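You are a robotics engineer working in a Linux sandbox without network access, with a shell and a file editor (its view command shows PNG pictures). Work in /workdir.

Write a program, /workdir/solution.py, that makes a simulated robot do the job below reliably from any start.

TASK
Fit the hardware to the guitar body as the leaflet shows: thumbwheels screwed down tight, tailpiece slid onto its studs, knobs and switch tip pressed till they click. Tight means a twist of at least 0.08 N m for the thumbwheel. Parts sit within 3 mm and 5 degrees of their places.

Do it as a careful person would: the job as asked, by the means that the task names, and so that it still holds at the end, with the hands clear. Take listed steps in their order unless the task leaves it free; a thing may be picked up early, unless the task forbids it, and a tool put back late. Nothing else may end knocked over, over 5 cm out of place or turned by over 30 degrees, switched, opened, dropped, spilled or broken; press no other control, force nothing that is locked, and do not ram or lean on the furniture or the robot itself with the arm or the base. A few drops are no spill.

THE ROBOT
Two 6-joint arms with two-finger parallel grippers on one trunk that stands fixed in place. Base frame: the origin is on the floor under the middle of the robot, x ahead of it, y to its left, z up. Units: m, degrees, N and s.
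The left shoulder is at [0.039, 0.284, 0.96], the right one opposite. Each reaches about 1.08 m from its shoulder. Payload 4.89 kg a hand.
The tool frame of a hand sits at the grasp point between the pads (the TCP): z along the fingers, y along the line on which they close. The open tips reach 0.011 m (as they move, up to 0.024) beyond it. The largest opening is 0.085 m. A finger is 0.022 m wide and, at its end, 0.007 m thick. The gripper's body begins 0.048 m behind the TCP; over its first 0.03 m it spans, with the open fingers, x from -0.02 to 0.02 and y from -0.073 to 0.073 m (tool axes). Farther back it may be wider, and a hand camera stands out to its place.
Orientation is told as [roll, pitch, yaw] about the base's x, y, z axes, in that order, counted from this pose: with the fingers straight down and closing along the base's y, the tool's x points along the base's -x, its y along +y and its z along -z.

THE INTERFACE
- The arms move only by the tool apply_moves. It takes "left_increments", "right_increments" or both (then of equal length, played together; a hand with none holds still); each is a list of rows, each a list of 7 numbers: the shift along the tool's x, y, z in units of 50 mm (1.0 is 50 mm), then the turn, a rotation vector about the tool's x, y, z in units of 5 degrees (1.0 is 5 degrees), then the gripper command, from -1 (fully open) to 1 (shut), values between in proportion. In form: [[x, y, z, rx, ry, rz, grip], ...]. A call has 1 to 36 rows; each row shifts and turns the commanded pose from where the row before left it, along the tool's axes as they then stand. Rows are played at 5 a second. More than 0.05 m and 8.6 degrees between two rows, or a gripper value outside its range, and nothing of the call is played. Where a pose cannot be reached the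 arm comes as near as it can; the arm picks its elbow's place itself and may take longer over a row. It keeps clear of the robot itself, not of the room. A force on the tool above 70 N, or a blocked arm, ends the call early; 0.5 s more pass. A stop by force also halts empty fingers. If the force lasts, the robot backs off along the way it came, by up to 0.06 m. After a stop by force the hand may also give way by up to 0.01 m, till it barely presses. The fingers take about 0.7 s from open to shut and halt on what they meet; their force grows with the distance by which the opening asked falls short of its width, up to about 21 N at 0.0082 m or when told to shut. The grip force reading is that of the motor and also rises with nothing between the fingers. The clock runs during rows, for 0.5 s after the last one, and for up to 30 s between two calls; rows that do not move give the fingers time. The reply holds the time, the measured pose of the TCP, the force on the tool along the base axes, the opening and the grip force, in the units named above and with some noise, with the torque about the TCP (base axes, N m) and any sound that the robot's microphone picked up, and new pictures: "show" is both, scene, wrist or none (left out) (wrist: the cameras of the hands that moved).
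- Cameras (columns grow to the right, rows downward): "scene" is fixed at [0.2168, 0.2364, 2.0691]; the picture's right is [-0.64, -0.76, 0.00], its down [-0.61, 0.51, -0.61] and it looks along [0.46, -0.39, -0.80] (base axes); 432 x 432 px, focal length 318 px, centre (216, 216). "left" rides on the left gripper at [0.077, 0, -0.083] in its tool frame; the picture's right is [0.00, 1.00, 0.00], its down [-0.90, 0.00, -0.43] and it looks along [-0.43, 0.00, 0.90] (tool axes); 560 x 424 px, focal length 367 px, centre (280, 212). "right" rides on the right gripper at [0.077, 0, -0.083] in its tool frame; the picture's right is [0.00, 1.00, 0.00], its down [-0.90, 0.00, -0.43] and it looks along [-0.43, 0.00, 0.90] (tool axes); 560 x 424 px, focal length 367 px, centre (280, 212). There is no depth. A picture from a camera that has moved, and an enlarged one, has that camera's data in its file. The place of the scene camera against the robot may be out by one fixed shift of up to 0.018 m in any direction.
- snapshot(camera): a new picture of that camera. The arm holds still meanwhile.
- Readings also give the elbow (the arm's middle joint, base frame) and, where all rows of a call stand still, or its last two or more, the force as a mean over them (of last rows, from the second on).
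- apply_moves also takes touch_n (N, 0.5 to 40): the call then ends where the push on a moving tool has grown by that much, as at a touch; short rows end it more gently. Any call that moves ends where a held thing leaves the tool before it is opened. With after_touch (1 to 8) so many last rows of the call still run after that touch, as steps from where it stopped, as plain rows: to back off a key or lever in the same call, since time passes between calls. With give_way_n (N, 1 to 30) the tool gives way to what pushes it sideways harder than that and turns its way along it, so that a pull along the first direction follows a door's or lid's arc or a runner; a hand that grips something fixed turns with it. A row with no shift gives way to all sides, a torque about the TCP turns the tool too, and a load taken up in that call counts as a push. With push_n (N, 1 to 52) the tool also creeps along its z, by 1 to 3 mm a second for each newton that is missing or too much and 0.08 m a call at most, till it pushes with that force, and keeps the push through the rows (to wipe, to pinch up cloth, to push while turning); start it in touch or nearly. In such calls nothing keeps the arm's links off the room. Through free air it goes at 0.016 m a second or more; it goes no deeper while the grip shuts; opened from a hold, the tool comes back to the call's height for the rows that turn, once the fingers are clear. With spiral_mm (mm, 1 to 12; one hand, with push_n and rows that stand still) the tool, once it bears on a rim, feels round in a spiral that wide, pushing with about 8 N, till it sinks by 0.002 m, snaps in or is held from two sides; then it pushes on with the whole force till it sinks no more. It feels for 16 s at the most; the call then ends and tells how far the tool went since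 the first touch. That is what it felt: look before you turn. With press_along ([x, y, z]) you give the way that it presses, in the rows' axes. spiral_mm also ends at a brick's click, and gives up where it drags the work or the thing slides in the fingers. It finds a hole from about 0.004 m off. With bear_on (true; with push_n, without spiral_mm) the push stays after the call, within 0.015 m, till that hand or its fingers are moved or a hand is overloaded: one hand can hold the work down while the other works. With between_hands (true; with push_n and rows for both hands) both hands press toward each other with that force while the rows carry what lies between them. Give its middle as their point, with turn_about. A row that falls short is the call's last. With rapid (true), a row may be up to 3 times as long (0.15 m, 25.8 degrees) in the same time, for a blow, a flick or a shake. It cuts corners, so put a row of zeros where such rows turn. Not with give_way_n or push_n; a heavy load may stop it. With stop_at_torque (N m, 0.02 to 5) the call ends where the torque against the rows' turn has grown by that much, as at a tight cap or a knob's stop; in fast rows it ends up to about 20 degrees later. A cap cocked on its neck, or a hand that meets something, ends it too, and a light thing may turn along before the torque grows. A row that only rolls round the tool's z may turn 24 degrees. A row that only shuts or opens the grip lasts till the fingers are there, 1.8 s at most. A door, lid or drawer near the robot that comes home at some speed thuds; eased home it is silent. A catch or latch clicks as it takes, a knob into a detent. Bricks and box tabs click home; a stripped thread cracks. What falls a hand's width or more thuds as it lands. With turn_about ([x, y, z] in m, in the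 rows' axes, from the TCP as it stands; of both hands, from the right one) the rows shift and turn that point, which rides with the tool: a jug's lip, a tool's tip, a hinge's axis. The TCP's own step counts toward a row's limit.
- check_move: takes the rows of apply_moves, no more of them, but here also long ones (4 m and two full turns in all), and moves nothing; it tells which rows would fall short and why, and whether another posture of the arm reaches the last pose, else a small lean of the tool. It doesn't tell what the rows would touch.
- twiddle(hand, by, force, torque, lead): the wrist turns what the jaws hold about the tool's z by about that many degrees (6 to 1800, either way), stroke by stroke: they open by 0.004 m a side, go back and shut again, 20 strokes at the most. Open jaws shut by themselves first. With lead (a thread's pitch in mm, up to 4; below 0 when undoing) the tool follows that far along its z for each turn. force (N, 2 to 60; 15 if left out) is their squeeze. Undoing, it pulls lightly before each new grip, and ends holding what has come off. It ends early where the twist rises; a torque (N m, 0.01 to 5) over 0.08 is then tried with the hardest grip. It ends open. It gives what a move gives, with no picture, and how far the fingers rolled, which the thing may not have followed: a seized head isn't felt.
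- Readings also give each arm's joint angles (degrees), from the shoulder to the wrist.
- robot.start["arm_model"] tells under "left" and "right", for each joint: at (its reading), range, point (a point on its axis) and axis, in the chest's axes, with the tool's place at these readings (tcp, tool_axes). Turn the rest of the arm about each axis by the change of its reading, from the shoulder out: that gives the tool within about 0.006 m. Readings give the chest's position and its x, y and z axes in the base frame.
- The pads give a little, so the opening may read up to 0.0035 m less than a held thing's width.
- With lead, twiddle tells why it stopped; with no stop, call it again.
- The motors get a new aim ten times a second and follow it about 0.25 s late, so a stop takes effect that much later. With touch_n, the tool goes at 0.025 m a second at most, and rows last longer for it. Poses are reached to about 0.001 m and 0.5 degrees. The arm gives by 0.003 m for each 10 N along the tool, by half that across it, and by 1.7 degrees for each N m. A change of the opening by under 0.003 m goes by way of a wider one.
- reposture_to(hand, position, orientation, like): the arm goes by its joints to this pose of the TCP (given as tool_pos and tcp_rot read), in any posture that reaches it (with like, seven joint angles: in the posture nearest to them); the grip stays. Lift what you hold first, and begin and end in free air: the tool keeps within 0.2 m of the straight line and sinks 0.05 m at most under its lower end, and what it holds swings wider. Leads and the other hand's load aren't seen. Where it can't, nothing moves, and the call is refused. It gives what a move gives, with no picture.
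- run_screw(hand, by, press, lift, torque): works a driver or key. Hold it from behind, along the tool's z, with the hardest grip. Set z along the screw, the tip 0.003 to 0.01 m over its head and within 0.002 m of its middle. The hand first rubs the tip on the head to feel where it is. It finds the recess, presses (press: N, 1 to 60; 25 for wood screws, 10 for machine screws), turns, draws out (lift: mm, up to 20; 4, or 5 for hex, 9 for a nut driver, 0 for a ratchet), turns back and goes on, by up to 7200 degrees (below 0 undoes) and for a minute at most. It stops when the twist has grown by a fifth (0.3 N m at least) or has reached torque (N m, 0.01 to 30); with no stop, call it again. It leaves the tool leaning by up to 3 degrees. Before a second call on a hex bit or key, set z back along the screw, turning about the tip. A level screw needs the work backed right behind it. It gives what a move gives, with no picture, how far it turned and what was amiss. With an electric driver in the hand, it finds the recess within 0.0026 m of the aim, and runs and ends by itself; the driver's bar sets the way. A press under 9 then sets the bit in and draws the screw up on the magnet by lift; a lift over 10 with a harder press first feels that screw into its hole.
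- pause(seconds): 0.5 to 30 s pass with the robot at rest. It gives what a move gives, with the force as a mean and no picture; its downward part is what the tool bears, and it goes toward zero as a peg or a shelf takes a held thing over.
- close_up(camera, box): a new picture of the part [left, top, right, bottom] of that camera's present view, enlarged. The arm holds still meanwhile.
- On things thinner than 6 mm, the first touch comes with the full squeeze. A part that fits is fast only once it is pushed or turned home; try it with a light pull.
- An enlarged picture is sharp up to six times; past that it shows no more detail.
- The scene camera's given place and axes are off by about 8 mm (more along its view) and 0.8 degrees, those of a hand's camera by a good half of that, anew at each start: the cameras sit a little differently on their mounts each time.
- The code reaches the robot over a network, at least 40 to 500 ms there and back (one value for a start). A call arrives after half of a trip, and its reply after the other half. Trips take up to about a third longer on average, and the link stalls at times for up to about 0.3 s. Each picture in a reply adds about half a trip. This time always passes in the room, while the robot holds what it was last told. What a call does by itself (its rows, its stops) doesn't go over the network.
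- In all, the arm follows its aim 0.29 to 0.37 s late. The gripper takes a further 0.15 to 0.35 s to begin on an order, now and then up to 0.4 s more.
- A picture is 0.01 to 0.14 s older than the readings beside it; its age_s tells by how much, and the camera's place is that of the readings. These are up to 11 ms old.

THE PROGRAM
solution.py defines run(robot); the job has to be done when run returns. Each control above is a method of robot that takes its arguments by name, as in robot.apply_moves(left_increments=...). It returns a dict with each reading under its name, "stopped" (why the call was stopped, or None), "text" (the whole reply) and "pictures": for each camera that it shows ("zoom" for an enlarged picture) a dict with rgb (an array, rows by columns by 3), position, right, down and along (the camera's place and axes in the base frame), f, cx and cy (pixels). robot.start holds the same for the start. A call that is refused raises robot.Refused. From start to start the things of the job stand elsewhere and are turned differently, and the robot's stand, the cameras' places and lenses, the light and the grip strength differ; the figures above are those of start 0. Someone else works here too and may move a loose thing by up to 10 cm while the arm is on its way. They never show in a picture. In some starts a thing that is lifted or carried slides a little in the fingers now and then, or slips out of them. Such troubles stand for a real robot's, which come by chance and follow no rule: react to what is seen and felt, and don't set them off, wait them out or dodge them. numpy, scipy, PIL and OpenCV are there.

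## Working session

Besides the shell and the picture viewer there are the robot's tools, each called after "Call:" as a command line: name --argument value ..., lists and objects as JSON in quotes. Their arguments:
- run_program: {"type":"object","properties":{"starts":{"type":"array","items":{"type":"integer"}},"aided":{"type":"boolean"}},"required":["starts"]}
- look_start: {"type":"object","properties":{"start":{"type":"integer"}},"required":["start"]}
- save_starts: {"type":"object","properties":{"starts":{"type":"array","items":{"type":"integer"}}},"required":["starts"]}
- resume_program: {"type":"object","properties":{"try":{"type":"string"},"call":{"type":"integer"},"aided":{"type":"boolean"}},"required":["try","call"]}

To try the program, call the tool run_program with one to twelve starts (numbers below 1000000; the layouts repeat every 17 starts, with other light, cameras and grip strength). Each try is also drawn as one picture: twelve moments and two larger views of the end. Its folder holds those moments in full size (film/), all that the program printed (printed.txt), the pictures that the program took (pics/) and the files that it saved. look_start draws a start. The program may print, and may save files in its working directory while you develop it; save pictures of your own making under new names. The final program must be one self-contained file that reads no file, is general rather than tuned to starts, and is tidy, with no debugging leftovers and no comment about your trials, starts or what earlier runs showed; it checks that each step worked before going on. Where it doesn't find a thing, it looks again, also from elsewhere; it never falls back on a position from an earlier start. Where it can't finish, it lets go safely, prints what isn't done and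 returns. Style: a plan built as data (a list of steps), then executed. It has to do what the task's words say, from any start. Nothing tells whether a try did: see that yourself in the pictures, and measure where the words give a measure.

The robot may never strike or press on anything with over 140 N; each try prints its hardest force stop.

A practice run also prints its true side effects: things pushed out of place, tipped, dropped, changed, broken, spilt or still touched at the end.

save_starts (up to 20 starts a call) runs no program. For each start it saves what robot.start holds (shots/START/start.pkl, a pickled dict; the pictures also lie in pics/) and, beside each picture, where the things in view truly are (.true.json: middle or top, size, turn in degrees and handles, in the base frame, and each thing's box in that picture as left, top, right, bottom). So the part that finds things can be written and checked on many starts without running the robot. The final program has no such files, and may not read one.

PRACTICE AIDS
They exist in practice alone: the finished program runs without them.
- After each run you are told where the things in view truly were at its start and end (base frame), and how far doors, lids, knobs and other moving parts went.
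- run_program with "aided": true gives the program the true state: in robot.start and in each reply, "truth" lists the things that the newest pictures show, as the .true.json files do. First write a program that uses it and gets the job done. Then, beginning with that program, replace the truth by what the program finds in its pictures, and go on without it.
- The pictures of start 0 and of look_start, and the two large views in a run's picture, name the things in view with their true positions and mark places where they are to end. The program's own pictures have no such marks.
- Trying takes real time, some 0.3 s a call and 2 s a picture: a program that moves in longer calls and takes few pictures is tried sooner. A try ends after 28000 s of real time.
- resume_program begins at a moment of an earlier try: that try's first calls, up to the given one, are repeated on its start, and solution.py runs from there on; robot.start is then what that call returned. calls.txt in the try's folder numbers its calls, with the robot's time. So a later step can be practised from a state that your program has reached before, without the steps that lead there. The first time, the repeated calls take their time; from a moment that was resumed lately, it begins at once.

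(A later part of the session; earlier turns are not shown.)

```bash
cd /workdir; cat src/g_bench.py src/c_fit.py
```

```text
# ------------------------------------------------------------------- bench

NOMINAL_HEIGHT = 0.8
LONG, SMALL = (PICKUP, BRIDGE, TAILPIECE), (WHEEL, KNOB, TIP)
OVERVIEWS = ([(-160, 20), (-320, 20), (-480, 20), (-440, -170), (-260, -170), (-80, -170)],
             [(-20, -170), (150, -170), (320, -170), (360, 20), (200, 20), (20, 20)])
ASIDES = ((0, 0, 0), (70, -40, 0), (-70, 40, 0))


@dataclass(eq=False)
class Part:
    """A part of the kit.  seen: looked at since it was last touched; staged: set down on a free spot;
    fast: clicked or tightened; fitted: the step that it has completed."""
    kind: Kind
    pose: np.ndarray
    shades: np.ndarray
    colour: str = None
    seen: bool = True
    staged: bool = False
    fast: bool = False
    fitted: object = None


class Bench:
    """What is known of the things on the table, and the travelling and looking that keep it known."""

    def __init__(self, robot, kit):
        self.robot, self.kit, self.arms = robot, kit, [Arm(robot, "left"), Arm(robot, "right")]
        self.guitar, self.parts, self.first_views = None, [], []
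        self.lost, self.surveys, self.empty, self.vain = None, 0, [], []

    def lying(self, without=None):
        held = [arm.load.part for arm in self.arms if arm.load]
        return [part for part in self.parts if part is not without and part not in held]

    def relief(self, without=None):
        return Relief(self.guitar, self.lying(without))

    def around(self, point, without=None):
        """The things that may hide some of a part at this point."""
        fixed = (BODY, FITTINGS) if point[2] > self.guitar[2, 3] - 0.01 else (BODY, BOARD)
        near = [part for part in self.lying(without) if norm(part.pose[:3, 3] - point) < 0.13]
        return [(shape, self.guitar) for shape in fixed] + [(part.kind.shape, part.pose) for part in near]

    def nearest_arms(self, point):
        return sorted(self.arms, key=lambda arm: norm(arm.base - point))

    def other(self, arm):
        return self.arms[arm is self.arms[0]]

    def in_vain(self, point, line):
        """Whether the fingers have already worked at this point, along about this line, to no avail."""
        return any(norm(point - earlier) < 5 * MM and abs(line @ along) > 0.9 for earlier, along in self.vain)

    # Travel.

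    def travel(self, arm, goal, opening=None, alone=True):
        """Go to a pose, over all that is on the table; the other arm makes room first if it is to be alone."""
        if alone:
            self.park(self.other(arm))
        opening = arm.asked if opening is None else opening
        path = np.array([arm.pose, *arm.swing(arm.pose, goal)])
        if self.guitar is not None:
            gaps = sorted(round(gap / MM) for gap in (arm.opening, max(opening, arm.opening)))
            points = [finger_points(*gaps[::-1]), hand_points(gaps[1])]
            if arm.load:
                points.append(apply(arm.load.place, arm.load.part.kind.shape.points))
            relief = self.relief()
            lift = np.maximum(0.015 - relief.gap(apply(path, np.vstack(points)), relief.wide), 0)
            lift[1:-1] = np.max([lift[:-2], lift[1:-1], lift[2:]], 0)
            path[:, 2, 3] += lift
        rise = [path[0]] if path[0, 2, 3] > arm.pose[2, 3] else []
        poses = [*rise, *path[1:], goal] + [goal] * bool(path[-1, 2, 3] > goal[2, 3])
        stopped = arm.play(poses, [arm.asked] * len(rise) + [opening] * (len(poses) - len(rise)))
        if stopped or norm(arm.pose[:3, 3] - goal[:3, 3]) > 0.02:
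            raise Trouble(f"the {arm.side} hand did not get there ({stopped})")

    def park(self, arm):
        if norm(arm.pose[:3, 3] - arm.home[:3, 3]) > 0.03:
            self.travel(arm, arm.home, alone=False)

    # Looking.

    def viewpoints(self, arm, target, distance):
        """The tool poses from which the arm's camera sees a point from that far."""
        relief, out = self.relief(), unit((target - arm.base) * [1, 1, 0])
        turns = np.array([turn(np.cross(out, Z), lean) @ turn(out, sideways) @ turn(Z, yaw)
                          for lean, sideways, yaw in product((-15, 0, 15, 30, 45), (0, -28, 28), ANY_YAW)])
        tools = shift(target) @ turns @ DOWN @ shift(-CAMERA - distance * SIGHT)
        tools = tools[relief.admits(arm, tools, WIDE, WIDE, 5)]
        tools = tools[relief.gap(apply(tools, finger_points(85, 85)), relief.wide) > 0.016]
        eyes, point = apply(inv(self.guitar) @ tools, CAMERA), apply(inv(self.guitar), target)
        hidden = BODY.hides(eyes, point + 3 * MM * Z, grow=-2 * MM)
        return tools if hidden.all() else tools[~hidden]

    def look(self, target, size=0.0, earlier=(), tilt=33, distance=0.2, arms=None):
        """A view of a point, slanting by about the tilt, from another side than the earlier views."""
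        for arm in arms or self.nearest_arms(target):
            tools = self.viewpoints(arm, target, distance)
            if len(tools):
                sights = tools[:, :3, :3] @ SIGHT
                cost = np.abs(angle(sights, -Z) - tilt) / 10 + arm.effort(tools)
                cost += sum(np.maximum(45 - angle(sights, target - view.eye), 0) / 6 for view in earlier)
                self.travel(arm, tools[cost.argmin()], WIDE)
                return arm.photograph(target if size else None, size)
        raise Trouble("there is nowhere to look from")

    def look_ahead(self, arm, attempt):
        """A view from high up, out over the table."""
        yaw = arm.sign * (-10, 15, -25, 30)[attempt]
        self.travel(arm, shift(0.5, 0.24 * arm.sign, 1.1) @ turn(Z, yaw) @ turn(Y, -25) @ DOWN, WIDE, alone=False)
        return arm.photograph()

    def locate_guitar(self):
        """Find the guitar, first from afar and then from above, and calibrate the cameras on it."""
        for attempt in range(4):
            for arm in self.arms:
                arm.camera = Camera()
            pose, score = find_guitar([self.look_ahead(arm, attempt) for arm in self.arms], NOMINAL_HEIGHT)
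            if score < 0.35:
                continue
            self.guitar = pose
            views = [self.look(pose[:3, 3] + arm.sign * (0.05 + 0.05 * attempt) * Y, distance=0.42, arms=[arm])
                     for arm in self.arms]
            pose, score = find_guitar(views, NOMINAL_HEIGHT)
            self.guitar = fit(views, BODY, pose, (12, 10, 8, 6, 4), FLAT)
            if score > 0.45 and self.calibrate(apply(self.guitar, (0.015 * attempt - 0.06) * X)):
                return
        raise Stuck("the guitar was not found")

    def varied_views(self, arm, target):
        """Views with the hand turned about every axis, so that the camera's offsets can be told from the target's."""
        tools, views = self.viewpoints(arm, target, 0.2), []
        tools = tools[angle(tools[:, :3, :3] @ SIGHT, -Z) < 56]
        while len(tools) and len(views) < 6:
            mean = (tools[:, :3, :3] + sum(view.tool[:3, :3] for view in views)) / (len(views) + 1)
            sameness = (np.linalg.svd(mean, compute_uv=False) ** 6).sum(1)
            self.travel(arm, tools[(sameness + 0.02 * arm.effort(tools)).argmin()], WIDE)
            views.append(arm.photograph())
        return views

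    def calibrate(self, target):
        """Fit the guitar's pose and the cameras' mounts together.  Returns whether both hands see it in one place."""
        views, poses = [], []
        for arm in self.arms[::-1]:
            own = self.varied_views(arm, target)
            pose = fit(own, FITTINGS, self.guitar, (5, 4, 3), FLAT)
            pose = fit(own, FITTINGS, pose, (3, 3, 2, 2, 1, 1, 0.5, 0.3, 0.3), LEVEL, calibrate=True)
            if agreement(own, FITTINGS, pose) < 0.3:
                return False
            self.guitar, arm.camera.calibrated, views, poses = pose, True, views + own, poses + [pose]
        self.guitar = fit(views, FITTINGS, self.guitar, (1, 0.5, 0.3, 0.3), LEVEL, calibrate=True)
        return norm(poses[0][:3, 3] - poses[1][:3, 3]) < 4 * MM

    def missing(self, kinds):
        return any(sum(part.kind is kind for part in self.parts) < self.kit.count(kind) for kind in kinds)

    def overviews(self, aside):
        """Views from above of all the table round the guitar.  The board in them tells each camera's tint."""
        views, board = [], apply(self.guitar, lattice(range(-430, 330, 5), (-200, -185, -170), [BOARD_Z]) * MM)
        for arm, targets in zip(self.arms, OVERVIEWS):
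            own = [self.look(apply(self.guitar, np.add([x, y, BOARD_Z], aside) * MM), tilt=10, distance=0.32, arms=[arm])
                   for x, y in targets]
            shades = [view.sample(view.log, view.project(board)[None])[0][view.shows(board)] for view in own]
            arm.camera.tint, views = np.median(np.vstack(shades), 0), views + own
        return views

    def revisit(self, view):
        arm = next(arm for arm in self.arms if arm.camera is view.camera)
        self.travel(arm, view.tool, WIDE)
        return arm.photograph()

    def survey(self, wanted):
        """Look over the table, forget the parts that are gone and make out new ones of the wanted kinds.

        After a loss it looks for what has changed since the first time; then it looks from other places."""
        earlier = [] if self.surveys % 3 else self.first_views
        views = [self.revisit(view) for view in earlier] or self.overviews(ASIDES[self.surveys % 3])
        self.parts = [part for part in self.parts if part.fitted or agreement(views, part.kind.shape, part.pose) > 0.09]
        self.surveys, known = self.surveys + 1, len(self.parts)
        for kinds, places in zip((LONG, SMALL), sites(views, earlier, self.relief(), self.lost, self.empty)):
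            misses = 0
            for site in places:
                if misses == 12 or not self.missing(set(kinds) & set(wanted)):
                    break
                if any(covers(part, site) for part in self.parts[known:]):
                    continue
                part = self.make_out(site, kinds)
                if part and self.missing([part.kind]):
                    self.parts.append(part)
                else:
                    self.empty.append(site[:3, 3])
                    misses += 1
        if not self.first_views:
            self.first_views, relief = views, self.relief()
            for view in views:
                view.free = unexplained(view, relief, 3 * MM)

    def make_out(self, site, kinds, old=None):
        """The part that lies at a site, from as many close views as it takes to be sure; None if there is none."""
        relief, others, views = self.relief(old), self.around(site[:3, 3], old), []
        size = 2 * max(kind.radius for kind in kinds) + 0.035
        for count in (3, 5, 7):
            while len(views) < count:
                views.append(self.look(site[:3, 3], size, views))
            found = [(kind, *best_pose(views, kind, rough_poses(views, kind, site, relief), others)) for kind in kinds]
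            kind, pose, weight, margin = max(found, key=lambda candidate: candidate[2])
            if weight < 0.6 * kind.enough or weight > 1.7 * kind.enough and margin > 0.15:
                break
            site = shift(pose[:3, 3] - site[:3, 3]) @ site
        if weight < kind.enough or np.mean(relief.gaps(apply(pose, kind.shape.points), relief.inner) < -3 * MM) > 0.3:
            return None
        pose = settled(views, kind, pose, relief, others)
        return Part(kind, pose, colours(views, kind, pose))

    def review(self, part):
        """Look again at a part that has been touched or has moved; forget it if it is gone."""
        kind, centre = part.kind, part.pose[:3, 3]
        others, views = self.around(centre, part), []
        for _ in range(3):
            views.append(self.look(centre, 2 * kind.radius + 0.025, views))
        pose, weight, margin = best_pose(views, kind, [part.pose], others)
        if weight > kind.enough and difference(kind, pose, part.pose)[1] < 20:
            part.pose, part.seen = settled(views, kind, pose, self.relief(part), others), True
            return
        found = self.make_out(shift(centre) @ turn(Z, np.degrees(np.arctan2(-pose[0, 1], pose[1, 1]))), [kind], part)
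        if not found:
            self.parts.remove(part)
            self.lost, self.surveys, self.empty = centre, 0, []
            raise Trouble(f"the {kind.name} is not where it was")
        part.pose, part.seen = found.pose, True


def covers(part, site):
    """Whether a site lies on a known part, as seen from above."""
    return norm((apply(part.pose, part.kind.shape.points) - site[:3, 3])[:, :2], axis=1).min() < 0.011 + 0.006 * (not part.kind.round)


# ----------------------------------------------------------------- fitting

def structure(image):
    """The products of an image's slopes, summed over its colours."""
    gx, gy = (cv2.Sobel(image, -1, *order, scale=0.15) for order in ((1, 0), (0, 1)))
    return np.dstack([dot(gx, gx), dot(gx, gy), dot(gy, gy)])


class View:
    """A picture, the hand camera that took it, and the tool's pose at the time."""

    def __init__(self, picture, camera, tool, opening):
        self.rgb, self.focal, self.camera, self.tool = picture["rgb"], picture["f"], camera, tool
        self.centre = np.array([picture["cx"], picture["cy"]]) - 0.5
        u, _, v = np.linalg.svd(np.transpose([picture[k] for k in ("right", "down", "along")]))
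        self.given = frame(u @ v, apply(tool, CAMERA))
        self.free = np.ones(self.rgb.shape[:2], np.uint8)
        for piece in hand_outlines(opening):
            cv2.fillConvexPoly(self.free, self.outline(apply(tool, piece)), 0)
        self.free = cv2.erode(self.free, np.ones((5, 5)), iterations=1 if camera.calibrated else 10)
        self.log = np.log(cv2.GaussianBlur(self.rgb.astype(np.float32), (0, 0), 1.2) + 15)
        self.tensor = structure(self.log) * self.free[..., None]

    @property
    def pose(self):
        return self.given @ self.camera.mount

    @property
    def eye(self):
        return self.pose[:3, 3]

    def project(self, points):
        local = apply(inv(self.pose), points)
        return local[..., :2] / np.maximum(local[..., 2:], MM) * self.focal + self.centre

    def outline(self, points):
        """The corners of the part of the picture that these points span."""
        return cv2.convexHull(self.project(points).clip(-1e4, 1e4).round().astype(np.int32))

    def sample(self, image, pixels):
        """The image's values at these pixels (rows by columns by 2); zero outside."""
        return cv2.remap(image, pixels.astype(np.float32), None, cv2.INTER_LINEAR)

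    def shows(self, points):
        return self.sample(self.free, self.project(points)[None])[0] > 0


@dataclass
class Camera:
    """What has been learnt of a camera: how it sits on its mount, and its colour cast."""
    mount: np.ndarray = field(default_factory=frame)
    calibrated: bool = False
    tint: np.ndarray = 0.0


class Edges:
    """The edges that a picture has across each visible point of a shape's edges."""

    def __init__(self, view, shape, pose, reach, others=()):
        self.local = inv(view.pose) @ pose
        i = shape.visible(inv(self.local)[:3, 3])
        if len(i):
            i = i[view.shows(apply(pose, shape.points[i]))]
        for other, at in others:
            i = i[~other.hides(apply(inv(at) @ pose, shape.points[i]), apply(inv(at), view.eye), grow=-0.3 * MM)]
        self.found = len(i) > 2
        if not self.found:
            return
        self.points = points = apply(self.local, shape.points[i])
        tangents = shape.tangents[i] @ self.local[:3, :3].T
        flat = points[:, :2] / points[:, 2:]
        along = tangents[:, :2] - flat * tangents[:, 2:]
        across = unit(along[:, ::-1] * [1, -1])
        self.weight = norm(along, axis=1) * shape.length[i] * shape.salience[i]
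        self.normals = np.c_[across, -dot(across, flat)]
        self.pixel = np.median(points[:, 2]) / view.focal
        span = int(reach / self.pixel) + 4
        steps = np.arange(-span, span + 1)
        pixels = (flat * view.focal + view.centre)[:, None] + steps[:, None] * across[:, None]
        xx, xy, yy = np.moveaxis(view.sample(view.tensor, pixels), -1, 0)
        a, b = across[:, :1], across[:, 1:]
        energy = np.maximum(xx * a * a + 2 * xy * a * b + yy * b * b, 0)
        askew = np.maximum(xx + yy - energy, 0)
        slope = np.sqrt(energy)
        before, here, after = slope[:, :-2], slope[:, 1:-1], slope[:, 2:]
        peak = (here > before) & (here >= after)
        fraction = np.where(peak, 0.5 * (before - after) / np.minimum(before - 2 * here + after, -1e-9), 0)
        self.strength = peak * (np.maximum(energy - 6 * askew, 0) / (energy + 0.03 ** 2))[:, 1:-1]
        self.offsets = (steps[1:-1] + fraction) * points[:, 2:] / view.focal

    def rates(self, axes):
        """How the points move across their edges as the shape turns and shifts in these axes (camera frame)."""
        normals, arms = self.normals @ axes[:3, :3], (self.points - axes[:3, 3]) @ axes[:3, :3]
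        return np.c_[np.cross(arms, normals), normals]

    def matches(self, moved, blur):
        variance = blur ** 2 + (0.4 * self.pixel) ** 2
        return self.strength * np.exp(-(self.offsets - moved) ** 2 / (2 * variance)), variance


def align(terms, blur):
    """The motion that brings the model's edges onto the pictures'.  terms: (edges, rates)."""
    size = terms[0][1].shape[1]
    motion = np.zeros(size)
    for spread in (1, 1, 1, 0.7, 0.7, 0.7):
        stiffness, pull = np.eye(size) * 1e3, np.zeros(size)
        for edges, rates in terms:
            match, variance = edges.matches((rates @ motion)[:, None], blur * spread)
            weighted = rates.T * (edges.weight / (match.sum(1) + 0.25) / variance)
            stiffness += (weighted * match.sum(1)) @ rates
            pull += weighted @ dot(match, edges.offsets)
        motion = np.linalg.solve(stiffness, pull)
    return motion


FREE, LEVEL, FLAT, SLIDE = [0, 1, 2, 3, 4, 5], [2, 3, 4, 5], [2, 3, 4], [1, 3, 5]


def fit(views, shape, pose, blurs=(2, 1, 0.5, 0.3), free=FREE, axes=np.eye(3), calibrate=False, others=()):
    """Refine a pose.  free lists which of the turns about and shifts along the axes may change;
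    with calibrate, the mounts of the cameras are refined too."""
    cameras = list({id(v.camera): v.camera for v in views}.values()) if calibrate else []
    for blur in np.array(blurs) * MM:
        pivot, terms = frame(axes, pose[:3, 3]), []
        for view in views:
            edges = Edges(view, shape, pose, 3 * blur, others)
            if edges.found:
                mounts = [-edges.rates(frame()) * (camera is view.camera) for camera in cameras]
                terms.append((edges, np.hstack([edges.rates(inv(view.pose) @ pivot)[:, free], *mounts])))
        if not terms:
            break
        motion, step = align(terms, blur), np.zeros(6)
        step[free] = motion[:len(free)]
        pose = pivot @ twist(step) @ inv(pivot) @ pose
        for camera, change in zip(cameras, motion[len(free):].reshape(-1, 6)):
            camera.mount = camera.mount @ twist(change)
    return pose


def tally(views, shape, pose, others=(), blur=0.5):
    """How much of the shape's visible edges the pictures bear out, and how much is visible."""
    sums = np.zeros(2)
    for view in views:
        edges = Edges(view, shape, pose, 3 * blur * MM, others)
        if edges.found:
            sums += edges.matches(0, blur * MM)[0].max(1) @ edges.weight, edges.weight.sum()
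    return sums


def agreement(views, shape, pose, others=()):
    met, visible = tally(views, shape, pose, others)
    return met / max(visible, 1e-9)


def evidence(views, shape, pose, others=()):
    """How much more of the pictures a pose explains than chance would."""
    return tally(views, shape, pose, others) @ (1, -0.22) / len(views)
```

```bash
cd /workdir; cat src/h_handling.py
```

```text
# ---------------------------------------------------------------- handling

HOVER = 0.035
ON_BOARD = np.array([shift(0, 0, height) for height in (0, HOVER)])


@dataclass
class Load:
    """A held part, its pose in the tool's frame, and a pose in which it can always be put back."""
    part: Part
    grasp: Grasp
    place: np.ndarray
    refuge: np.ndarray


def way_in(tool):
    """The poses, first to last, by which the open fingers come down on either side of a part."""
    upward = unit(Z - tool[2, 1] * tool[:3, 1])
    return np.array([shift(upward * height) @ tool for height in (HOVER, 0.014, 0)])


def holds(bench, part, relief, suits):
    """The arms, and the grasps that suit, which can take a part where it lies, best first."""
    arms = bench.nearest_arms(part.pose[:3, 3])
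    for grasp in filter(suits, grasps(part.kind, tuple(upper_face(part.kind, part.pose)))):
        way = way_in(part.pose @ grasp.entry)
        for arm in arms:
            if relief.admits(arm, way, grasp.opening, grasp.width).all() and not bench.in_vain(*grasp.contact(part.pose)):
                yield arm, grasp


def deliverable(relief, arm, grasp, goals, stations):
    """The first few goals to which the arm can bring a part so held, by the stations (shifts from the goal)."""
    goals = goals[arm.reaches(goals @ grasp.tool, 4)]
    for station in stations:
        goals = goals[relief.admits(arm, station @ goals @ grasp.tool, grasp.width + 0.007, grasp.width, 4)]
    return goals


def resting(kind, face):
    """The pose of a part that lies on the plane z = 0 with that face up."""
    pose = turn(Y if face[2] else np.cross(face, Z), angle(face, Z))
    return shift(-apply(pose, kind.shape.corners)[:, 2].min() * Z) @ pose


def free_spots(bench, kind, relief):
    """Poses on the board where a part can be set down with room all round, the handiest first."""
    spots = lattice(range(-420, 321, 20), range(-185, 121, 15), [BOARD_Z]) * MM
    spots = spots[np.argsort(norm(spots - (0.0, -0.18, 0), axis=1))]
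    spots = np.array([bench.guitar @ shift(spot) for spot in spots])[:, None] @ [turn(Z, yaw) for yaw in range(0, 360, 30)]
    room = lattice(np.linspace(-1, 1, 7), np.linspace(-1, 1, 13), [0]) * (0.034, kind.radius + 0.018, 0)
    under = np.array([np.abs(relief.tight[relief.cells(apply(group, room))] - group[0, 2, 3]).max(1) for group in spots])
    level = under < 2 * MM
    chosen = []
    for group, good in zip(spots, level):
        if good.any() and all(norm(group[0, :3, 3] - earlier[0, :3, 3]) > 0.05 for earlier in chosen):
            chosen.append(group[good])
    if not chosen:
        raise Trouble(f"there is no room to set the {kind.name} down")
    return np.vstack(chosen[:10])


def sight_load(arm, kind, place):
    """A held part's pose in the tool's frame as the hand's camera makes it out, and how well that agrees."""
    view = arm.photograph(apply(arm.pose, place[:3, 3]), 2 * kind.radius + 0.03)
    slips = [shift(x * X + z * Z) @ turn_about(place[:3, 3], Y, pitch)
             for x, z, pitch in product((0, -5 * MM, 5 * MM), (0, 5 * MM), (0, -12, 12))]
    poses = [fit([view], kind.shape, arm.pose @ slip @ place, (2, 1, 0.5, 0.3), SLIDE, arm.pose[:3, :3]) for slip in slips]
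    weights = np.array([evidence([view], kind.shape, pose) for pose in poses])
    pose = poses[weights.argmax() if weights.max() > 1.25 * weights[0] else 0]
    return inv(arm.pose) @ pose, agreement([view], kind.shape, pose)


def grip(arm, part, grasp, refuge):
    """Shut the fingers on a part and make sure that it is between them."""
    arm.open_to(0)
    arm.rest(1)
    if abs(arm.opening - grasp.width) > (2.5 + abs(grasp.cant) / 8) * MM:
        arm.open_to(grasp.opening)
        raise Trouble(f"the fingers missed the {part.kind.name}")
    place = inv(grasp.tool) if grasp.cant else inv(arm.pose) @ part.pose
    place[1, 3] = 0
    arm.load = Load(part, grasp, place, refuge)


def check_load(arm):
    """Allow for any slide in the fingers.  Along the camera's line of sight it takes a close match to tell one."""
    load = arm.load
    sighted, match = sight_load(arm, load.part.kind, load.place)
    if match < 0.25:
        raise Trouble(f"the {load.part.kind.name} is not held as it was")
    slide, sight = sighted[:3, 3] - load.place[:3, 3], unit(load.place[:3, 3] - CAMERA)
    if norm(np.cross(slide, sight)) > 1.3 * MM or difference(load.part.kind, sighted, load.place)[1] > 4.5:
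        load.place = sighted if match > 0.7 else shift(-(slide @ sight) * sight) @ sighted


def pick_up(bench, arm, part, grasp):
    """Take a part, after a last look at whether it is still there."""
    kind, (hover, near, tool) = part.kind, way_in(part.pose @ grasp.entry)
    bench.travel(arm, hover, grasp.opening)
    part.seen = False
    views, others = [arm.photograph(part.pose[:3, 3], 2 * kind.radius + 0.03)], bench.around(part.pose[:3, 3], part)
    pose = fit(views, kind.shape, part.pose, free=FLAT, others=others)
    if agreement(views, kind.shape, pose, others) < 0.27 or np.any(np.greater(difference(kind, pose, part.pose), (2.5 * MM, 5))):
        raise Trouble(f"the {kind.name} has moved")
    bench.vain.append(grasp.contact(part.pose))
    arm.line(near)
    arm.line(tool, touch_n=4)
    if norm(arm.pose[:3, 3] - tool[:3, 3]) > 2.5 * MM:
        arm.line(hover)
        raise Trouble(f"the fingers met something at the {kind.name}")
    grip(arm, part, grasp, part.pose)
    bench.vain.pop()
    part.fast = False
    arm.move(0.025 * Z, 0.013)


def carry(bench, arm, goal, alone=True):
    """Bring the held part to a pose."""
    bench.travel(arm, goal @ inv(arm.load.place), alone=alone)
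    check_load(arm)
    tool = goal @ inv(arm.load.place)
    if not arm.reaches(tool, -6):
        raise Trouble(f"the {arm.load.part.kind.name} has turned in the fingers")
    arm.line(tool)


def short_of(arm, goal):
    """How far the held part still is from a goal, as a vector."""
    return goal[:3, 3] - (arm.pose @ arm.load.place)[:3, 3]


def descend(arm, goal, force):
    """Lower the held part toward a goal until it touches.  Returns how far above the goal it is."""
    arm.line(shift(-4 * MM * Z) @ goal @ inv(arm.load.place), touch_n=force)
    return -short_of(arm, goal)[2]


def open_hand(arm):
    """Leave the held part where it is."""
    load, arm.load = arm.load, None
    load.part.pose, load.part.seen = arm.pose @ load.place, False
    arm.open_to(load.grasp.width + 0.007)


def release(arm):
    open_hand(arm)
    arm.move(HOVER * Z, 0.02)


def set_down(bench, arm, goal):
    part = arm.load.part
    carry(bench, arm, shift(0.025 * Z) @ goal)
    if descend(arm, goal, 3) > 5 * MM:
        raise Trouble(f"something is in the way of the {part.kind.name}")
    release(arm)
    part.staged = True


def next_faces(kind, face, grasp):
    """The faces, a quarter turn or less from the upper one, that bring a part nearer to upright."""
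    if face[2] > -0.5:
        return [Z]
    across = np.cross(Z, grasp.tool[:3, 1]).round(9) if kind.round else X
    return [across, -across]


def restage_plans(bench, part, faces):
    """Ways for one hand to set a part down on a free spot, with one of faces(grasp) up."""
    relief = bench.relief(part)
    spots = free_spots(bench, part.kind, relief)

    def within_lean(grasp):
        return [face for face in faces(grasp) if face @ grasp.tool[:3, 2] < -0.35]

    for arm, grasp in holds(bench, part, relief, within_lean):
        for face in within_lean(grasp):
            for goal in deliverable(relief, arm, grasp, spots @ resting(part.kind, face), ON_BOARD)[:1]:
                yield arm, grasp, goal


def hand_cloud(grasp):
    """Points on a hand as it comes to a part or leaves it, in the part's frame."""
    opening, width = round(grasp.opening / MM), round(grasp.width / MM)
    points = np.vstack([finger_points(opening, width), hand_points(opening)])
    return np.vstack([apply(grasp.tool, points - back * Z) for back in (0, 0.02, 0.04)])


def hand_over_plans(bench, part):
    """Ways to give a long part a quarter turn by passing it, held near its two ends, from hand to hand."""
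    kind, relief = part.kind, bench.relief(part)
    face, spots = upper_face(kind, part.pose), free_spots(bench, kind, relief)

    middle = bench.guitar[:3, 3] * (1, 0, 1) + (-0.13, 0, 0.06)

    def near_an_end(grasp):
        return abs(grasp.tip[1]) > 0.016 and not grasp.cant

    def at_ease(arm, meeting, grasp):
        return relief.admits(arm, meeting @ grasp.tool, grasp.opening, grasp.width, 12)[0]

    @lru_cache(None)
    def takings(giver, new):
        given, taken = unit([0, giver.sign, 1]), unit([0, -giver.sign, 1])
        meeting = frame(np.c_[given, taken, np.cross(given, taken)] @ [face, new, np.cross(face, new)], middle)
        taker, goals, found = bench.other(giver), spots @ resting(kind, np.array(new)), []
        for grasp in filter(near_an_end, grasps(kind, new)):
            if len(found) < 40 and grasp.opening > grasp.width + 0.01 and at_ease(taker, meeting, grasp):
                found += [(grasp, goal) for goal in deliverable(relief, taker, grasp, goals, ON_BOARD)[:1]]
        return meeting, found

    for giver, first in holds(bench, part, relief, near_an_end):
        for new in next_faces(kind, face, first):
            meeting, found = takings(giver, tuple(new))
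            if at_ease(giver, meeting, first):
                hand = cKDTree(hand_cloud(first))
                for second, goal in found:
                    if first.tip[1] * second.tip[1] < 0 and hand.query(hand_cloud(second))[0].min() > 0.014:
                        yield giver, first, meeting, second, goal


def hand_over(bench, part, giver, first, meeting, second, goal):
    taker = bench.other(giver)
    pick_up(bench, giver, part, first)
    carry(bench, giver, meeting)
    part.pose = giver.pose @ giver.load.place
    tool = part.pose @ second.tool
    bench.travel(taker, tool @ shift(-0.08 * Z), second.opening, alone=False)
    taker.line(tool @ shift(-0.02 * Z))
    taker.line(tool, touch_n=4)
    try:
        if norm(taker.pose[:3, 3] - tool[:3, 3]) > 3 * MM:
            raise Trouble(f"the {taker.side} hand did not get to the {part.kind.name}")
        grip(taker, part, second, goal)
    except Trouble:
        taker.line(tool @ shift(-0.08 * Z))
        raise
    open_hand(giver)
    giver.line(giver.pose @ shift(-0.08 * Z), 0.02)
    set_down(bench, taker, goal)


def pinch_plans(bench, part):
    """Ways to lift a wedged long part by its edges, with upright fingers, and to lay it on a free spot."""
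    relief, side = bench.relief(part), unit(np.cross(part.pose[:3, 1], Z))
    level = frame(np.c_[side, np.cross(Z, side), Z], part.pose[:3, 3])
    corners = apply(inv(level) @ part.pose, part.kind.shape.corners)
    width, (left, right) = np.ptp(corners[:, 0]), corners[corners[:, 0].argsort()[[0, -1]]]
    goals = free_spots(bench, part.kind, relief) @ shift(-corners[:, 2].min() * Z) @ inv(level) @ part.pose
    for height, lean, along, yaw, arm in product(range(-7, 3), (0, 16, 32), (0, -14, 14), (90, -90), bench.arms):
        corner = np.array([6 * MM * np.sign(lean), 0, tip_depth(width) - 5 * MM])
        tool = (level @ shift((left[0] + right[0]) / 2, along * MM, (height + 5) * MM)
                @ turn(Z, yaw) @ turn(Y, 180 - lean) @ shift(-corner))
        grasp = Grasp(inv(part.pose) @ tool, width, width + 0.008)
        if relief.admits(arm, way_in(tool), grasp.opening, width).all() and not bench.in_vain(*grasp.contact(part.pose)):
            for goal in deliverable(relief, arm, grasp, goals, ON_BOARD)[:1]:
                yield arm, grasp, goal


def rearrange(bench, part):
    """Bring a part to a free spot on the board, if possible turned toward upright."""
    face = upper_face(part.kind, part.pose)
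    if not part.kind.round and face[2] < 0.5 and not face[1]:
        for plan in hand_over_plans(bench, part):
            return hand_over(bench, part, *plan)
    wedged = not part.kind.round and angle(part.pose[:3, :3] @ face, Z) > 15
    for arm, grasp, goal in chain(restage_plans(bench, part, lambda grasp: next_faces(part.kind, face, grasp)),
                                  restage_plans(bench, part, lambda grasp: [face]),
                                  pinch_plans(bench, part) if wedged else ()):
        pick_up(bench, arm, part, grasp)
        return set_down(bench, arm, goal)
    return nudge(bench, part)


def fingertip_plans(bench, relief, point, way, length):
    """Arms and tool poses that put a shut fingertip just before a point, with room to push that far along a way."""
    yaws = ANY_YAW if way[2] else np.degrees(np.arctan2(way[1], way[0])) + np.array([90, 270])
    centre = point - way * (0.013 if way[2] else 0.017)
    for lean, arm in product((0, 12, -12, 24, -24, 36, -36, 45, -45), bench.nearest_arms(point)):
        corner = np.array([6 * MM * np.sign(lean), 0, tip_depth(0) - 5 * MM])
        tools = np.array([shift(centre) @ turn(Z, yaw) @ turn(Y, 180 - lean) @ shift(-corner) for yaw in yaws])
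        for station in (HOVER * Z, *np.outer(np.linspace(0, 0.009 + length, 5), way)):
            tools = tools[relief.admits(arm, shift(station) @ tools, 0, 0, 4)]
        if len(tools):
            yield arm, tools[arm.effort(tools).argmin()]


def push(bench, part, pushes, force):
    """Make, and return, the first of the pushes (point, way, length) that a fingertip has room for, with that force at most."""
    relief = bench.relief(part)
    part.seen = False
    for point, way, length in pushes:
        for arm, tool in fingertip_plans(bench, relief, point, way, length):
            bench.travel(arm, shift(HOVER * Z) @ tool, 0)
            if arm.line(tool, touch_n=4):
                raise Trouble(f"the fingertip met something at the {part.kind.name}")
            clicks = arm.clicks
            arm.move((0.016 + length) * way, touch_n=force)
            part.fast = part.fast or arm.clicks > clicks
            arm.move(-0.006 * way)
            arm.move((HOVER + 0.01) * Z)
            return point, way, length
    raise Trouble(f"the {part.kind.name} is out of a fingertip's reach")


def nudge(bench, part):
    """Push a part that the fingers cannot get round toward level, open ground."""
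    relief, centre, points = bench.relief(part), part.pose[:3, 3], apply(part.pose, part.kind.shape.points)
    halo, floor, found = np.vstack(points[::8, None] + ring(0.02, 0, count=12)), points[:, 2].min(), []
    for yaw, length, height in product(ANY_YAW, (0.008, 0.02, 0.035), (floor + 7.5 * MM, centre[2] + 5 * MM)):
        way = turn(Z, yaw)[:3, 0]
        sunk = (relief.gaps(points + np.linspace(0, length, 6)[:, None, None] * way, relief.inner) < -3 * MM).mean(1)
        if sunk.max() < sunk[0] + 0.08 and apply(inv(bench.guitar), centre + length * way)[1] > (TABLE_FRONT + 35) * MM:
            local = (points - centre) @ turn(Z, yaw)[:3, :3]
            behind = centre + way * local[np.abs(local[:, 1]) < 0.012, 0].min()
            uneven = np.abs(relief.height[relief.cells(halo + length * way)] - floor) > 3 * MM
            found.append((uneven.mean() + length + height, np.array([*behind[:2], height]), way, length))
    pushes = [entry[1:] for entry in sorted(found, key=lambda entry: entry[0]) if not bench.in_vain(*entry[1:3])]
    point, way, length = push(bench, part, pushes, 6)
    bench.vain.append((point, way))
    part.pose = shift(way * length / 2) @ part.pose


def put_back(bench, arm):
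    """Set the held part down on a free spot, or where it came from.  The fingers open only once it is down."""
    load, kind, relief = arm.load, arm.load.part.kind, bench.relief()
    held = Grasp(inv(load.place), arm.opening, arm.opening)
    spots = free_spots(bench, kind, relief) @ resting(kind, upper_face(kind, load.refuge))
    goal = (*deliverable(relief, arm, held, spots, ON_BOARD), load.refuge)[0]
    bench.travel(arm, shift(HOVER * Z) @ goal @ held.tool)
    if descend(arm, shift(-4 * MM * Z) @ goal, 3) > 0.014:
        descend(arm, shift(-4 * MM * Z) @ goal, 6)
    release(arm)


def write_off(bench, arm):
    """Note that the held part has fallen, most likely onto what is under the hand."""
    part, relief = arm.load.part, bench.relief()
    pose, arm.load = arm.pose @ arm.load.place, None
    part.pose, part.seen = shift(-relief.gap(apply(pose, part.kind.shape.points), relief.inner) * Z) @ pose, False


def let_go(bench):
    """Free the hands after a trouble."""
    for arm, _ in product(bench.arms, range(4)):
        with suppress(Trouble, bench.robot.Refused):
            if arm.load and arm.empty:
                write_off(bench, arm)
            elif arm.load:
                arm.rest(1)
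                put_back(bench, arm)
```

```bash
cd /workdir; cat src/i_job.py; cat w/dev.py w/dev2.py w/sum.py
```

```text
# --------------------------------------------------------------------- job

BEHIND = 0.022
TIGHT, TIGHT_ENOUGH = 0.14, 0.105


def lower_into(bench, arm, seat, step):
    """Lower the held part onto its post or into its cavity, feeling for the way if it lands on the rim."""
    part, clicks, goal = arm.load.part, arm.clicks, shift(step.thread * MM * Z) @ seat
    carry(bench, arm, shift(0.028 * Z) @ goal)
    arm.line(shift(0.018 * Z) @ goal @ inv(arm.load.place))
    height = descend(arm, goal, 3)
    if height > 5 * MM:
        arm.press(-Z, 9, spiral_mm=5)
        height = -short_of(arm, goal)[2]
    if height > 0.5 * MM and not step.thread:
        height = descend(arm, goal, 8)
    if height > 6 * MM:
        arm.move(0.02 * Z)
        raise Trouble(f"the {step.name} did not go in")
    part.fast = arm.clicks > clicks
    release(arm)


def slide_onto(bench, arm, seat, step):
    """Feel for the guitar's top behind the studs, and slide the held tailpiece onto them just above it."""
    ahead = bench.guitar[:3, 0]
    start = shift(-BEHIND * ahead) @ seat
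    carry(bench, arm, shift(0.025 * Z) @ start)
    arm.line(shift(0.008 * Z) @ start @ inv(arm.load.place))
    if descend(arm, shift(-2 * MM * Z) @ start, 3) > 4 * MM:
        raise Trouble(f"something is in the way of the {step.name}")
    goal = shift((2 * MM - short_of(arm, seat)[2]) * Z) @ seat @ inv(arm.load.place)
    arm.line(shift((7 * MM - BEHIND) * ahead) @ goal)
    for force in (5, 9):
        arm.line(shift(2 * MM * ahead) @ goal, touch_n=force)
    if short_of(arm, seat) @ ahead > 3 * MM:
        arm.line(shift(-BEHIND * ahead) @ goal)
        raise Trouble(f"the {step.name} did not slide on")
    release(arm)


def press_home(bench, part, seat, step):
    """Press a part down with a fingertip."""
    push(bench, part, [(apply(part.pose, part.kind.half * Z), -Z, 6 * MM)], 18)
    part.pose = seat


def push_home(bench, part, seat, step):
    """Push the tailpiece toward the neck with a fingertip."""
    push(bench, part, [(apply(part.pose, part.kind.half * (-1, 0, 0.3)), bench.guitar[:3, 0], 3 * MM)], 8)
    part.pose = seat


def longest_stroke(bench, part, seat):
    """The arm and the tool's poses for the longest clockwise turn of a wheel about its post."""
    relief, plans = bench.relief(part), []
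    turns = np.array([turn_about(seat[:3, 3], Z, -yaw) for yaw in range(0, 720, 8)])
    for arm, grasp in product(bench.arms, grasps(WHEEL, tuple(Z))):
        if grasp.tool[0, 1] > 0.999 and grasp.opening < grasp.width + 0.01 and grasp.cost < 4:
            tools = turns @ seat @ grasp.tool
            good = relief.admits(arm, shift(-2 * MM * Z) @ tools, grasp.width + 0.01, grasp.width, 6)
            ends = np.flatnonzero(np.diff(np.r_[0, good, 0])).reshape(-1, 2)
            plans += [(grasp.cost + 30 / min(last - first, 24), arm, tools[first:last][:24]) for first, last in ends]
    if not plans:
        raise Trouble("the thumbwheel is out of reach")
    return min(plans, key=lambda plan: plan[0])[1:]


def twist_felt(arm, seat):
    """The torque about a post with which its wheel resists the hand."""
    return (arm.torque + np.cross(arm.pose[:3, 3] - seat[:3, 3], arm.force))[2]


def tighten(arm, stroke, seat):
    """Turn a wheel on in small steps from a fresh grip.  Returns the greatest twist that it bore for three steps."""
    arm.open_to(0)
    twists, best = [0, 0], 0
    for pose in between(arm.pose, stroke[3], degrees=3):
        arm.line(pose)
        twists.append(twist_felt(arm, seat))
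        best = max(best, np.mean(twists[-3:]))
        if best > TIGHT:
            break
    return best


def screw_down(bench, part, seat, step):
    """Turn a wheel down its post, stroke by stroke; whenever it resists, measure whether it is tight."""
    arm, stroke = longest_stroke(bench, part, seat)
    opening, turned, resists = 2 * part.kind.half[0] + 0.01, 0, False
    bench.travel(arm, shift(HOVER * Z) @ stroke[0], opening)
    part.seen = False
    arm.line(shift(0.014 * Z) @ stroke[0])
    arm.line(stroke[0], touch_n=4)
    if norm(arm.pose[:3, 3] - stroke[0][:3, 3]) > 2.5 * MM:
        raise Trouble(f"the fingers met something at the {step.name}")
    while not part.fast and turned < 360 * (step.thread + 2):
        start = arm.pose
        if resists:
            part.fast, resists = tighten(arm, stroke, seat) > TIGHT_ENOUGH, False
        else:
            resists = arm.play([start, *stroke[1:]], [0] * len(stroke), stop_at_torque=TIGHT) or twist_felt(arm, seat) > 0.08
        done = np.degrees(norm(rotvec(inv(start) @ arm.pose)))
        turned += done
        arm.open_to(opening)
        if not part.fast:
            arm.play(stroke[:max(round(done / 8), 1)][::-1])
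    arm.move(HOVER * Z, 0.02)
    part.pose = seat


@dataclass
class Step:
    """A part and its seat (mm in the guitar's frame, z being that of its underside); how it is
    put there, and how it is driven home.  thread: the length to be screwed; fastens: it must click or be tight."""
    name: str
    kind: Kind
    seat: tuple
    put: callable = lower_into
    drive: callable = press_home
    fastens: bool = False
    thread: float = 0.0
    colour: str = None


PLAN = [
    Step("near thumbwheel", WHEEL, (*POSTS[0], 4), drive=screw_down, fastens=True, thread=6.5),
    Step("far thumbwheel", WHEEL, (*POSTS[1], 4), drive=screw_down, fastens=True, thread=6.5),
    Step("bridge", BRIDGE, (POSTS[0][0], 0, 11)),
    Step("tailpiece", TAILPIECE, (STUDS[0][0], 0, 1.5), slide_onto, push_home),
    Step("silver pickup", PICKUP, (CAVITIES[0], 0, -14), colour="silver"),
    Step("black pickup", PICKUP, (CAVITIES[1], 0, -14), colour="black"),
    Step("cream pickup", PICKUP, (CAVITIES[2], 0, -14), colour="cream"),
    Step("switch tip", TIP, (*SWITCH, 7), fastens=True),
    Step("first knob", KNOB, (*POTS[0], 3.2), fastens=True),
    Step("second knob", KNOB, (*POTS[1], 3.2), fastens=True),
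]


def likeness(colour, part):
    """How much a pickup looks like one of that colour, as against the others."""
    brightness, warmth = part.shades.mean(1), part.shades[:, 0] - part.shades[:, 2]
    return {"black": -5 * brightness.mean(), "silver": 0,
            "cream": 4 * np.median(warmth) + 0.5 * brightness.mean() - brightness.std()}[colour]


def name_colours(pickups):
    """Share out the colours that no pickup has yet among the pickups that have none."""
    unnamed = [part for part in pickups if not part.colour]
    spare = {step.colour for step in PLAN if step.colour} - {part.colour for part in pickups}
    for part, colour in zip(unnamed, max(permutations(spare), key=lambda names: sum(map(likeness, names, unnamed)))):
        part.colour = colour


def choose_part(bench, step, seat):
    """The loose part for a step; the table is searched while any of its kind is missing."""
    while bench.missing([step.kind]) and bench.surveys < 5:
        bench.survey([step.kind] if bench.first_views else bench.kit)
    if not bench.missing([PICKUP]):
        name_colours([part for part in bench.parts if part.kind is PICKUP])
    loose = [part for part in bench.parts if (part.kind, part.colour) == (step.kind, step.colour) and not part.fitted]
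    if not loose:
        raise Stuck(f"the {step.name} was not found")
    return min(loose, key=lambda part: norm(part.pose[:3, 3] - seat[:3, 3]) - 0.02 * part.staged)


def direct_route(bench, part, seat, step):
    """An arm, a grasp and a turn of the seat by which a part can go straight there, or None."""
    relief, stations = bench.relief(part), list(ON_BOARD)
    seats = np.array([seat @ turn(Z, yaw) for yaw in part.kind.yaws])
    stations[0] = shift(step.thread * MM * Z)
    if step.put is slide_onto:
        stations += [shift(-BEHIND * bench.guitar[:3, 0] + height * Z) for height in (-2 * MM, HOVER)]
    for arm, grasp in holds(bench, part, relief, lambda grasp: not grasp.cant and (part.staged or grasp.cost < 3)):
        goals = deliverable(relief, arm, grasp, seats, stations)
        if len(goals):
            rolls = arm.posture(goals @ grasp.tool)[1]
            return arm, grasp, goals[np.abs(rolls - arm.posture(part.pose @ grasp.tool)[1] / 2).argmin()]
    return None


def seat_of(bench, step):
    return bench.guitar @ shift(np.multiply(step.seat, MM) + step.kind.half * Z)


def is_within(kind, pose, seat, across, height, degrees):
    """Whether a pose is within so many millimetres across and in height, and so many degrees, of a seat."""
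    offset = apply(inv(seat), pose[:3, 3]) / MM
    return norm(offset[:2]) < across and abs(offset[2]) < height and difference(kind, pose, seat)[1] < degrees


def advance(bench, step):
    """Do the next thing that a step needs.  Returns whether the step is seen to be done."""
    seat = seat_of(bench, step)
    part = choose_part(bench, step, seat)
    if not part.seen:
        bench.review(part)
    if is_within(part.kind, part.pose, seat, 2.2, 1.6, 4) and (part.fast or not step.fastens):
        part.fitted = step
    elif is_within(part.kind, part.pose, seat, 4, step.thread + 6, 12):
        step.drive(bench, part, seat, step)
    elif upper_face(part.kind, part.pose)[2] > 0.5 and (route := direct_route(bench, part, seat, step)):
        arm, grasp, goal = route
        pick_up(bench, arm, part, grasp)
        step.put(bench, arm, goal, step)
    else:
        rearrange(bench, part)
    return part.fitted is step


def carry_out(bench, step):
    """Work at a step until it is seen to be done."""
    bench.vain, bench.surveys = [], min(bench.surveys, 3)
    for _ in range(20):
        try:
            if advance(bench, step):
                return
        except (Trouble, bench.robot.Refused) as trouble:
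            print(f"{step.name}: {trouble}")
            let_go(bench)
    raise Stuck(f"the {step.name} could not be fitted")


def inspect(bench):
    """Look the guitar over.  Returns the steps whose parts, not being fast, are no longer seen in their seats."""
    views, undone = [], []
    for x in (-0.135, -0.135, 0, 0):
        views.append(bench.look(apply(bench.guitar, x * X), 0, views[-1:], tilt=25))
    for step, part in product(PLAN, bench.parts):
        if part.fitted is step and not step.fastens:
            others = bench.around(part.pose[:3, 3], part)
            pose = fit(views, part.kind.shape, part.pose, others=others)
            if agreement(views, part.kind.shape, pose, others) < 0.25 or not is_within(part.kind, pose, seat_of(bench, step), 2.2, 2, 8):
                part.fitted, part.seen = None, False
                undone.append(step)
    return undone


def work_through(bench, steps):
    """Carry out the steps in their order, striking each off the list when it is done."""
    while steps:
        carry_out(bench, steps[0])
        steps.pop(0)


def run(robot):
    bench, steps = Bench(robot, [step.kind for step in PLAN]), list(PLAN)
    try:
        bench.locate_guitar()
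        work_through(bench, steps)
        steps = inspect(bench)
        work_through(bench, steps)
    except (Stuck, Trouble, robot.Refused) as trouble:
        print(trouble)
    for arm in bench.arms:
        with suppress(Trouble, robot.Refused):
            bench.park(arm)
    print("Not done: " + ", ".join(step.name for step in steps) if steps else "All the hardware is fitted.")


# ---- development hooks
import pickle as _pk, time as _tm, os as _os, sys as _sys
np.set_printoptions(precision=2,suppress=True,linewidth=200)
_PICS=[]; _N=[0]
class _Spy:
    def __init__(s,robot): s._r=robot; s.start=robot.start; s.Refused=robot.Refused; s.last=dict(robot.start); s.log=open('spy.txt','w')
    def __getattr__(s,name):
        f=getattr(s._r,name)
        def call(**kw):
            r=f(**kw); _N[0]+=1
            if 'left_tool_pos' in r: s.last=r
            if 'truth' in r: s.truth=r['truth']
            who=_sys._getframe(1); names=[]
            while who and len(names)<5: names+=[who.f_code.co_name]*(who.f_code.co_name not in('_w','<listcomp>')); who=who.f_back
            line='#%d %s %s '%(_N[0],r.get('clock'),'<'.join(names[1:4]))
            if name=='apply_moves':
                for side in('left','right'):
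                    if side+'_increments' in kw:
                        line+='%s n%d %s %s F%s T%s w%.1f '%(side[0],len(kw[side+'_increments']),(np.array(r[side+'_tool_pos'])*1e3).round(1),r[side+'_tcp_rot'],r[side+'_contact_force'],r[side+'_wrist_torque'],r[side+'_width']*1e3)
                line+=str({k:(np.round(v,3).tolist() if k!='give' else v) for k,v in kw.items() if 'incre' not in k} or '')
                line+=' | '+' / '.join(l for l in r['text'].split('\n') if not (l.startswith(('left_','right_','clock','chest')) or 'joints allow' in l))
            else: line+=name+' '+str(kw.get('camera',''))
            for cam,p in r.get('pictures',{}).items():
                side=kw.get('camera',cam); d=dict(p,side=side,call=_N[0],name='<'.join(names[1:4]),truth=r.get('truth'))
                if side!='scene': d.update({k:s.last[side+'_'+k] for k in('tool_pos','tcp_rot','width')})
                d['rgb']=cv2.imencode('.png',d['rgb'])[1]; _PICS.append(d); line+=' pic%d'%(len(_PICS)-1)
            s.log.write(line+'\n'); s.log.flush()
            return r
        return call
def _note(*a):
    _SPY.log.write('    >> '+' '.join(str(x) for x in a)+'\n'); _SPY.log.flush()
def _show(T): return '%s r%s'%((T[:3,3]*1e3).round(1),np.degrees(rotvec(T)).round(1))
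_run=run
def run(robot):
    global _SPY
    _SPY=_Spy(robot); t0=_tm.time(); c0=_tm.process_time()
    try: _run(_SPY)
    finally:
        _pk.dump(_PICS,open('pics.pkl','wb')); print('real %.0f cpu %.0f sim %s pics %d'%(_tm.time()-t0,_tm.process_time()-c0,_SPY.last['clock'],len(_PICS)))


def _wrap(name,after,owner=None):
    f=getattr(owner,name) if owner else globals()[name]
    def _w(*a,**k):
        try: r=f(*a,**k)
        except Trouble as e: _note(name,'TROUBLE',e); raise
        after(r,*a,**k); return r
    if owner: setattr(owner,name,_w)
    else: globals()[name]=_w
_B=[None]; _STATE=[]
def _g(p): return _show(inv(_B[0].guitar)@p)+' tilt%.0f'%angle(p[:3,2],Z)
_bi=Bench.__init__
def _init(s,*a): _bi(s,*a); _B[0]=s
Bench.__init__=_init
def _caller(n=2): return _sys._getframe(n+1).f_code.co_name
_wrap('find_guitar',lambda r,*a:_note('find_guitar',_show(r[0]),'%.2f'%r[1]))
_wrap('calibrate',lambda r,b,*a:_note('calibrate',r,_show(b.guitar),[_show(x.camera.mount) for x in b.arms]),Bench)
_wrap('sites',lambda r,*a:_note('sites',[[(apply(inv(_B[0].guitar),p[:3,3])[:2]*1e3).round().tolist() for p in l] for l in r]))
_wrap('best_pose',lambda r,v,k,g,o:_note('  best',k.name,len(v),_g(r[0]),'e%.0f m%.2f a%.2f'%(r[1],r[2],_agreement(v,k.shape,r[0],o))))
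_agreement=agreement
def agreement(v,s,p,o=()):
    r=_agreement(v,s,p,o); c=_sys._getframe(1).f_code.co_name
    if c in('pick_up','calibrate','inspect'): _note('  agreement',c,'%.2f'%r,_g(p))
    return r
_wrap('make_out',lambda r,b,site,*a:_note('MAKE_OUT',(apply(inv(b.guitar),site[:3,3])*1e3).round(),r and (r.kind.name,_g(r.pose),'bright %.2f sd %.2f warm %.2f'%(r.shades.mean(),r.shades.mean(1).std(),np.median(r.shades[:,0]-r.shades[:,2])))),Bench)
_wrap('review',lambda r,b,p:_note('REVIEW',p.kind.name,_g(p.pose),'fast',p.fast),Bench)
_wrap('sight_load',lambda r,a,k,p:_note('  sight',k.name,((r[0]-p)[:3,3]*1e3).round(1),np.degrees(rotvec(r[0]@inv(p))).round(1),'a%.2f'%r[1]))
_wrap('descend',lambda r,a,g,f:_note('  descend',(-short_of(a,g)*1e3).round(1)))
_pu=pick_up
def pick_up(b,a,p,G):
    _note('PICK',p.kind.name,a.side,_g(p.pose),'cost %.1f cant %d lean %.0f open %.0f'%(G.cost,G.cant,angle((p.pose@G.tool)[:3,2],-Z),(G.opening-G.width)*500),'tip',(G.tip*1e3).round(1)); return _pu(b,a,p,G)
_adv=advance
def advance(b,step):
    _note('=====',step.name)
    try: return _adv(b,step)
    except Trouble as e: _note('TROUBLE',e); raise
_BASE=[0]
_wrap('tighten',lambda r,*a:_note('  tighten %.3f'%r))
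_wrap('inspect',lambda r,*a:_note('INSPECT',[s.name for s in r]))
_wrap('nudge',lambda r,b,p:_note('NUDGE',_g(p.pose)))
import sys,glob,re,numpy as np
for f in sorted(glob.glob('/workdir/runs/%s*/spy.txt'%sys.argv[1])):
    L=open(f).read().split('\n'); last={}; step=None; tight=[]; snaps=0; F=0; col=[]
    for l in L:
        if '=====' in l: step=l.split('===== ')[1]
        m=re.search(r'REVIEW .*? \[(.*?)\].* tilt(\d+) fast (\w+)',l)
        if m: last[step]=(np.array(m[1].split(),float),m[2],m[3])
        m=re.search(r'tighten (\S+)$',l)
        if m and '>>' in l: tight.append(m[1])
        snaps+='heard' in l and 'snap' in l
        m=re.search(r' F\[(.*?)\]',l)
        if m: F=max(F,np.linalg.norm(np.array(m[1].split(','),float)))
        m=re.search(r"MAKE_OUT.*'pickup'.*bright (\S+) sd (\S+) warm (.*?)'",l)
        if m: col.append('%s/%s/%s'%m.groups())
    print(f.split('/')[3],'tight',tight,'snaps',snaps,'Fmax %.0f'%F,'none',sum('MAKE_OUT' in l and 'None' in l for l in L),[l.strip()[3:] for l in L if 'INSPECT' in l],sorted(col[:3]))
    print('    ',' '.join('%s%s'%(v[0][2],'' if v[1]=='0' else '/t'+v[1]) for v in last.values()))
```

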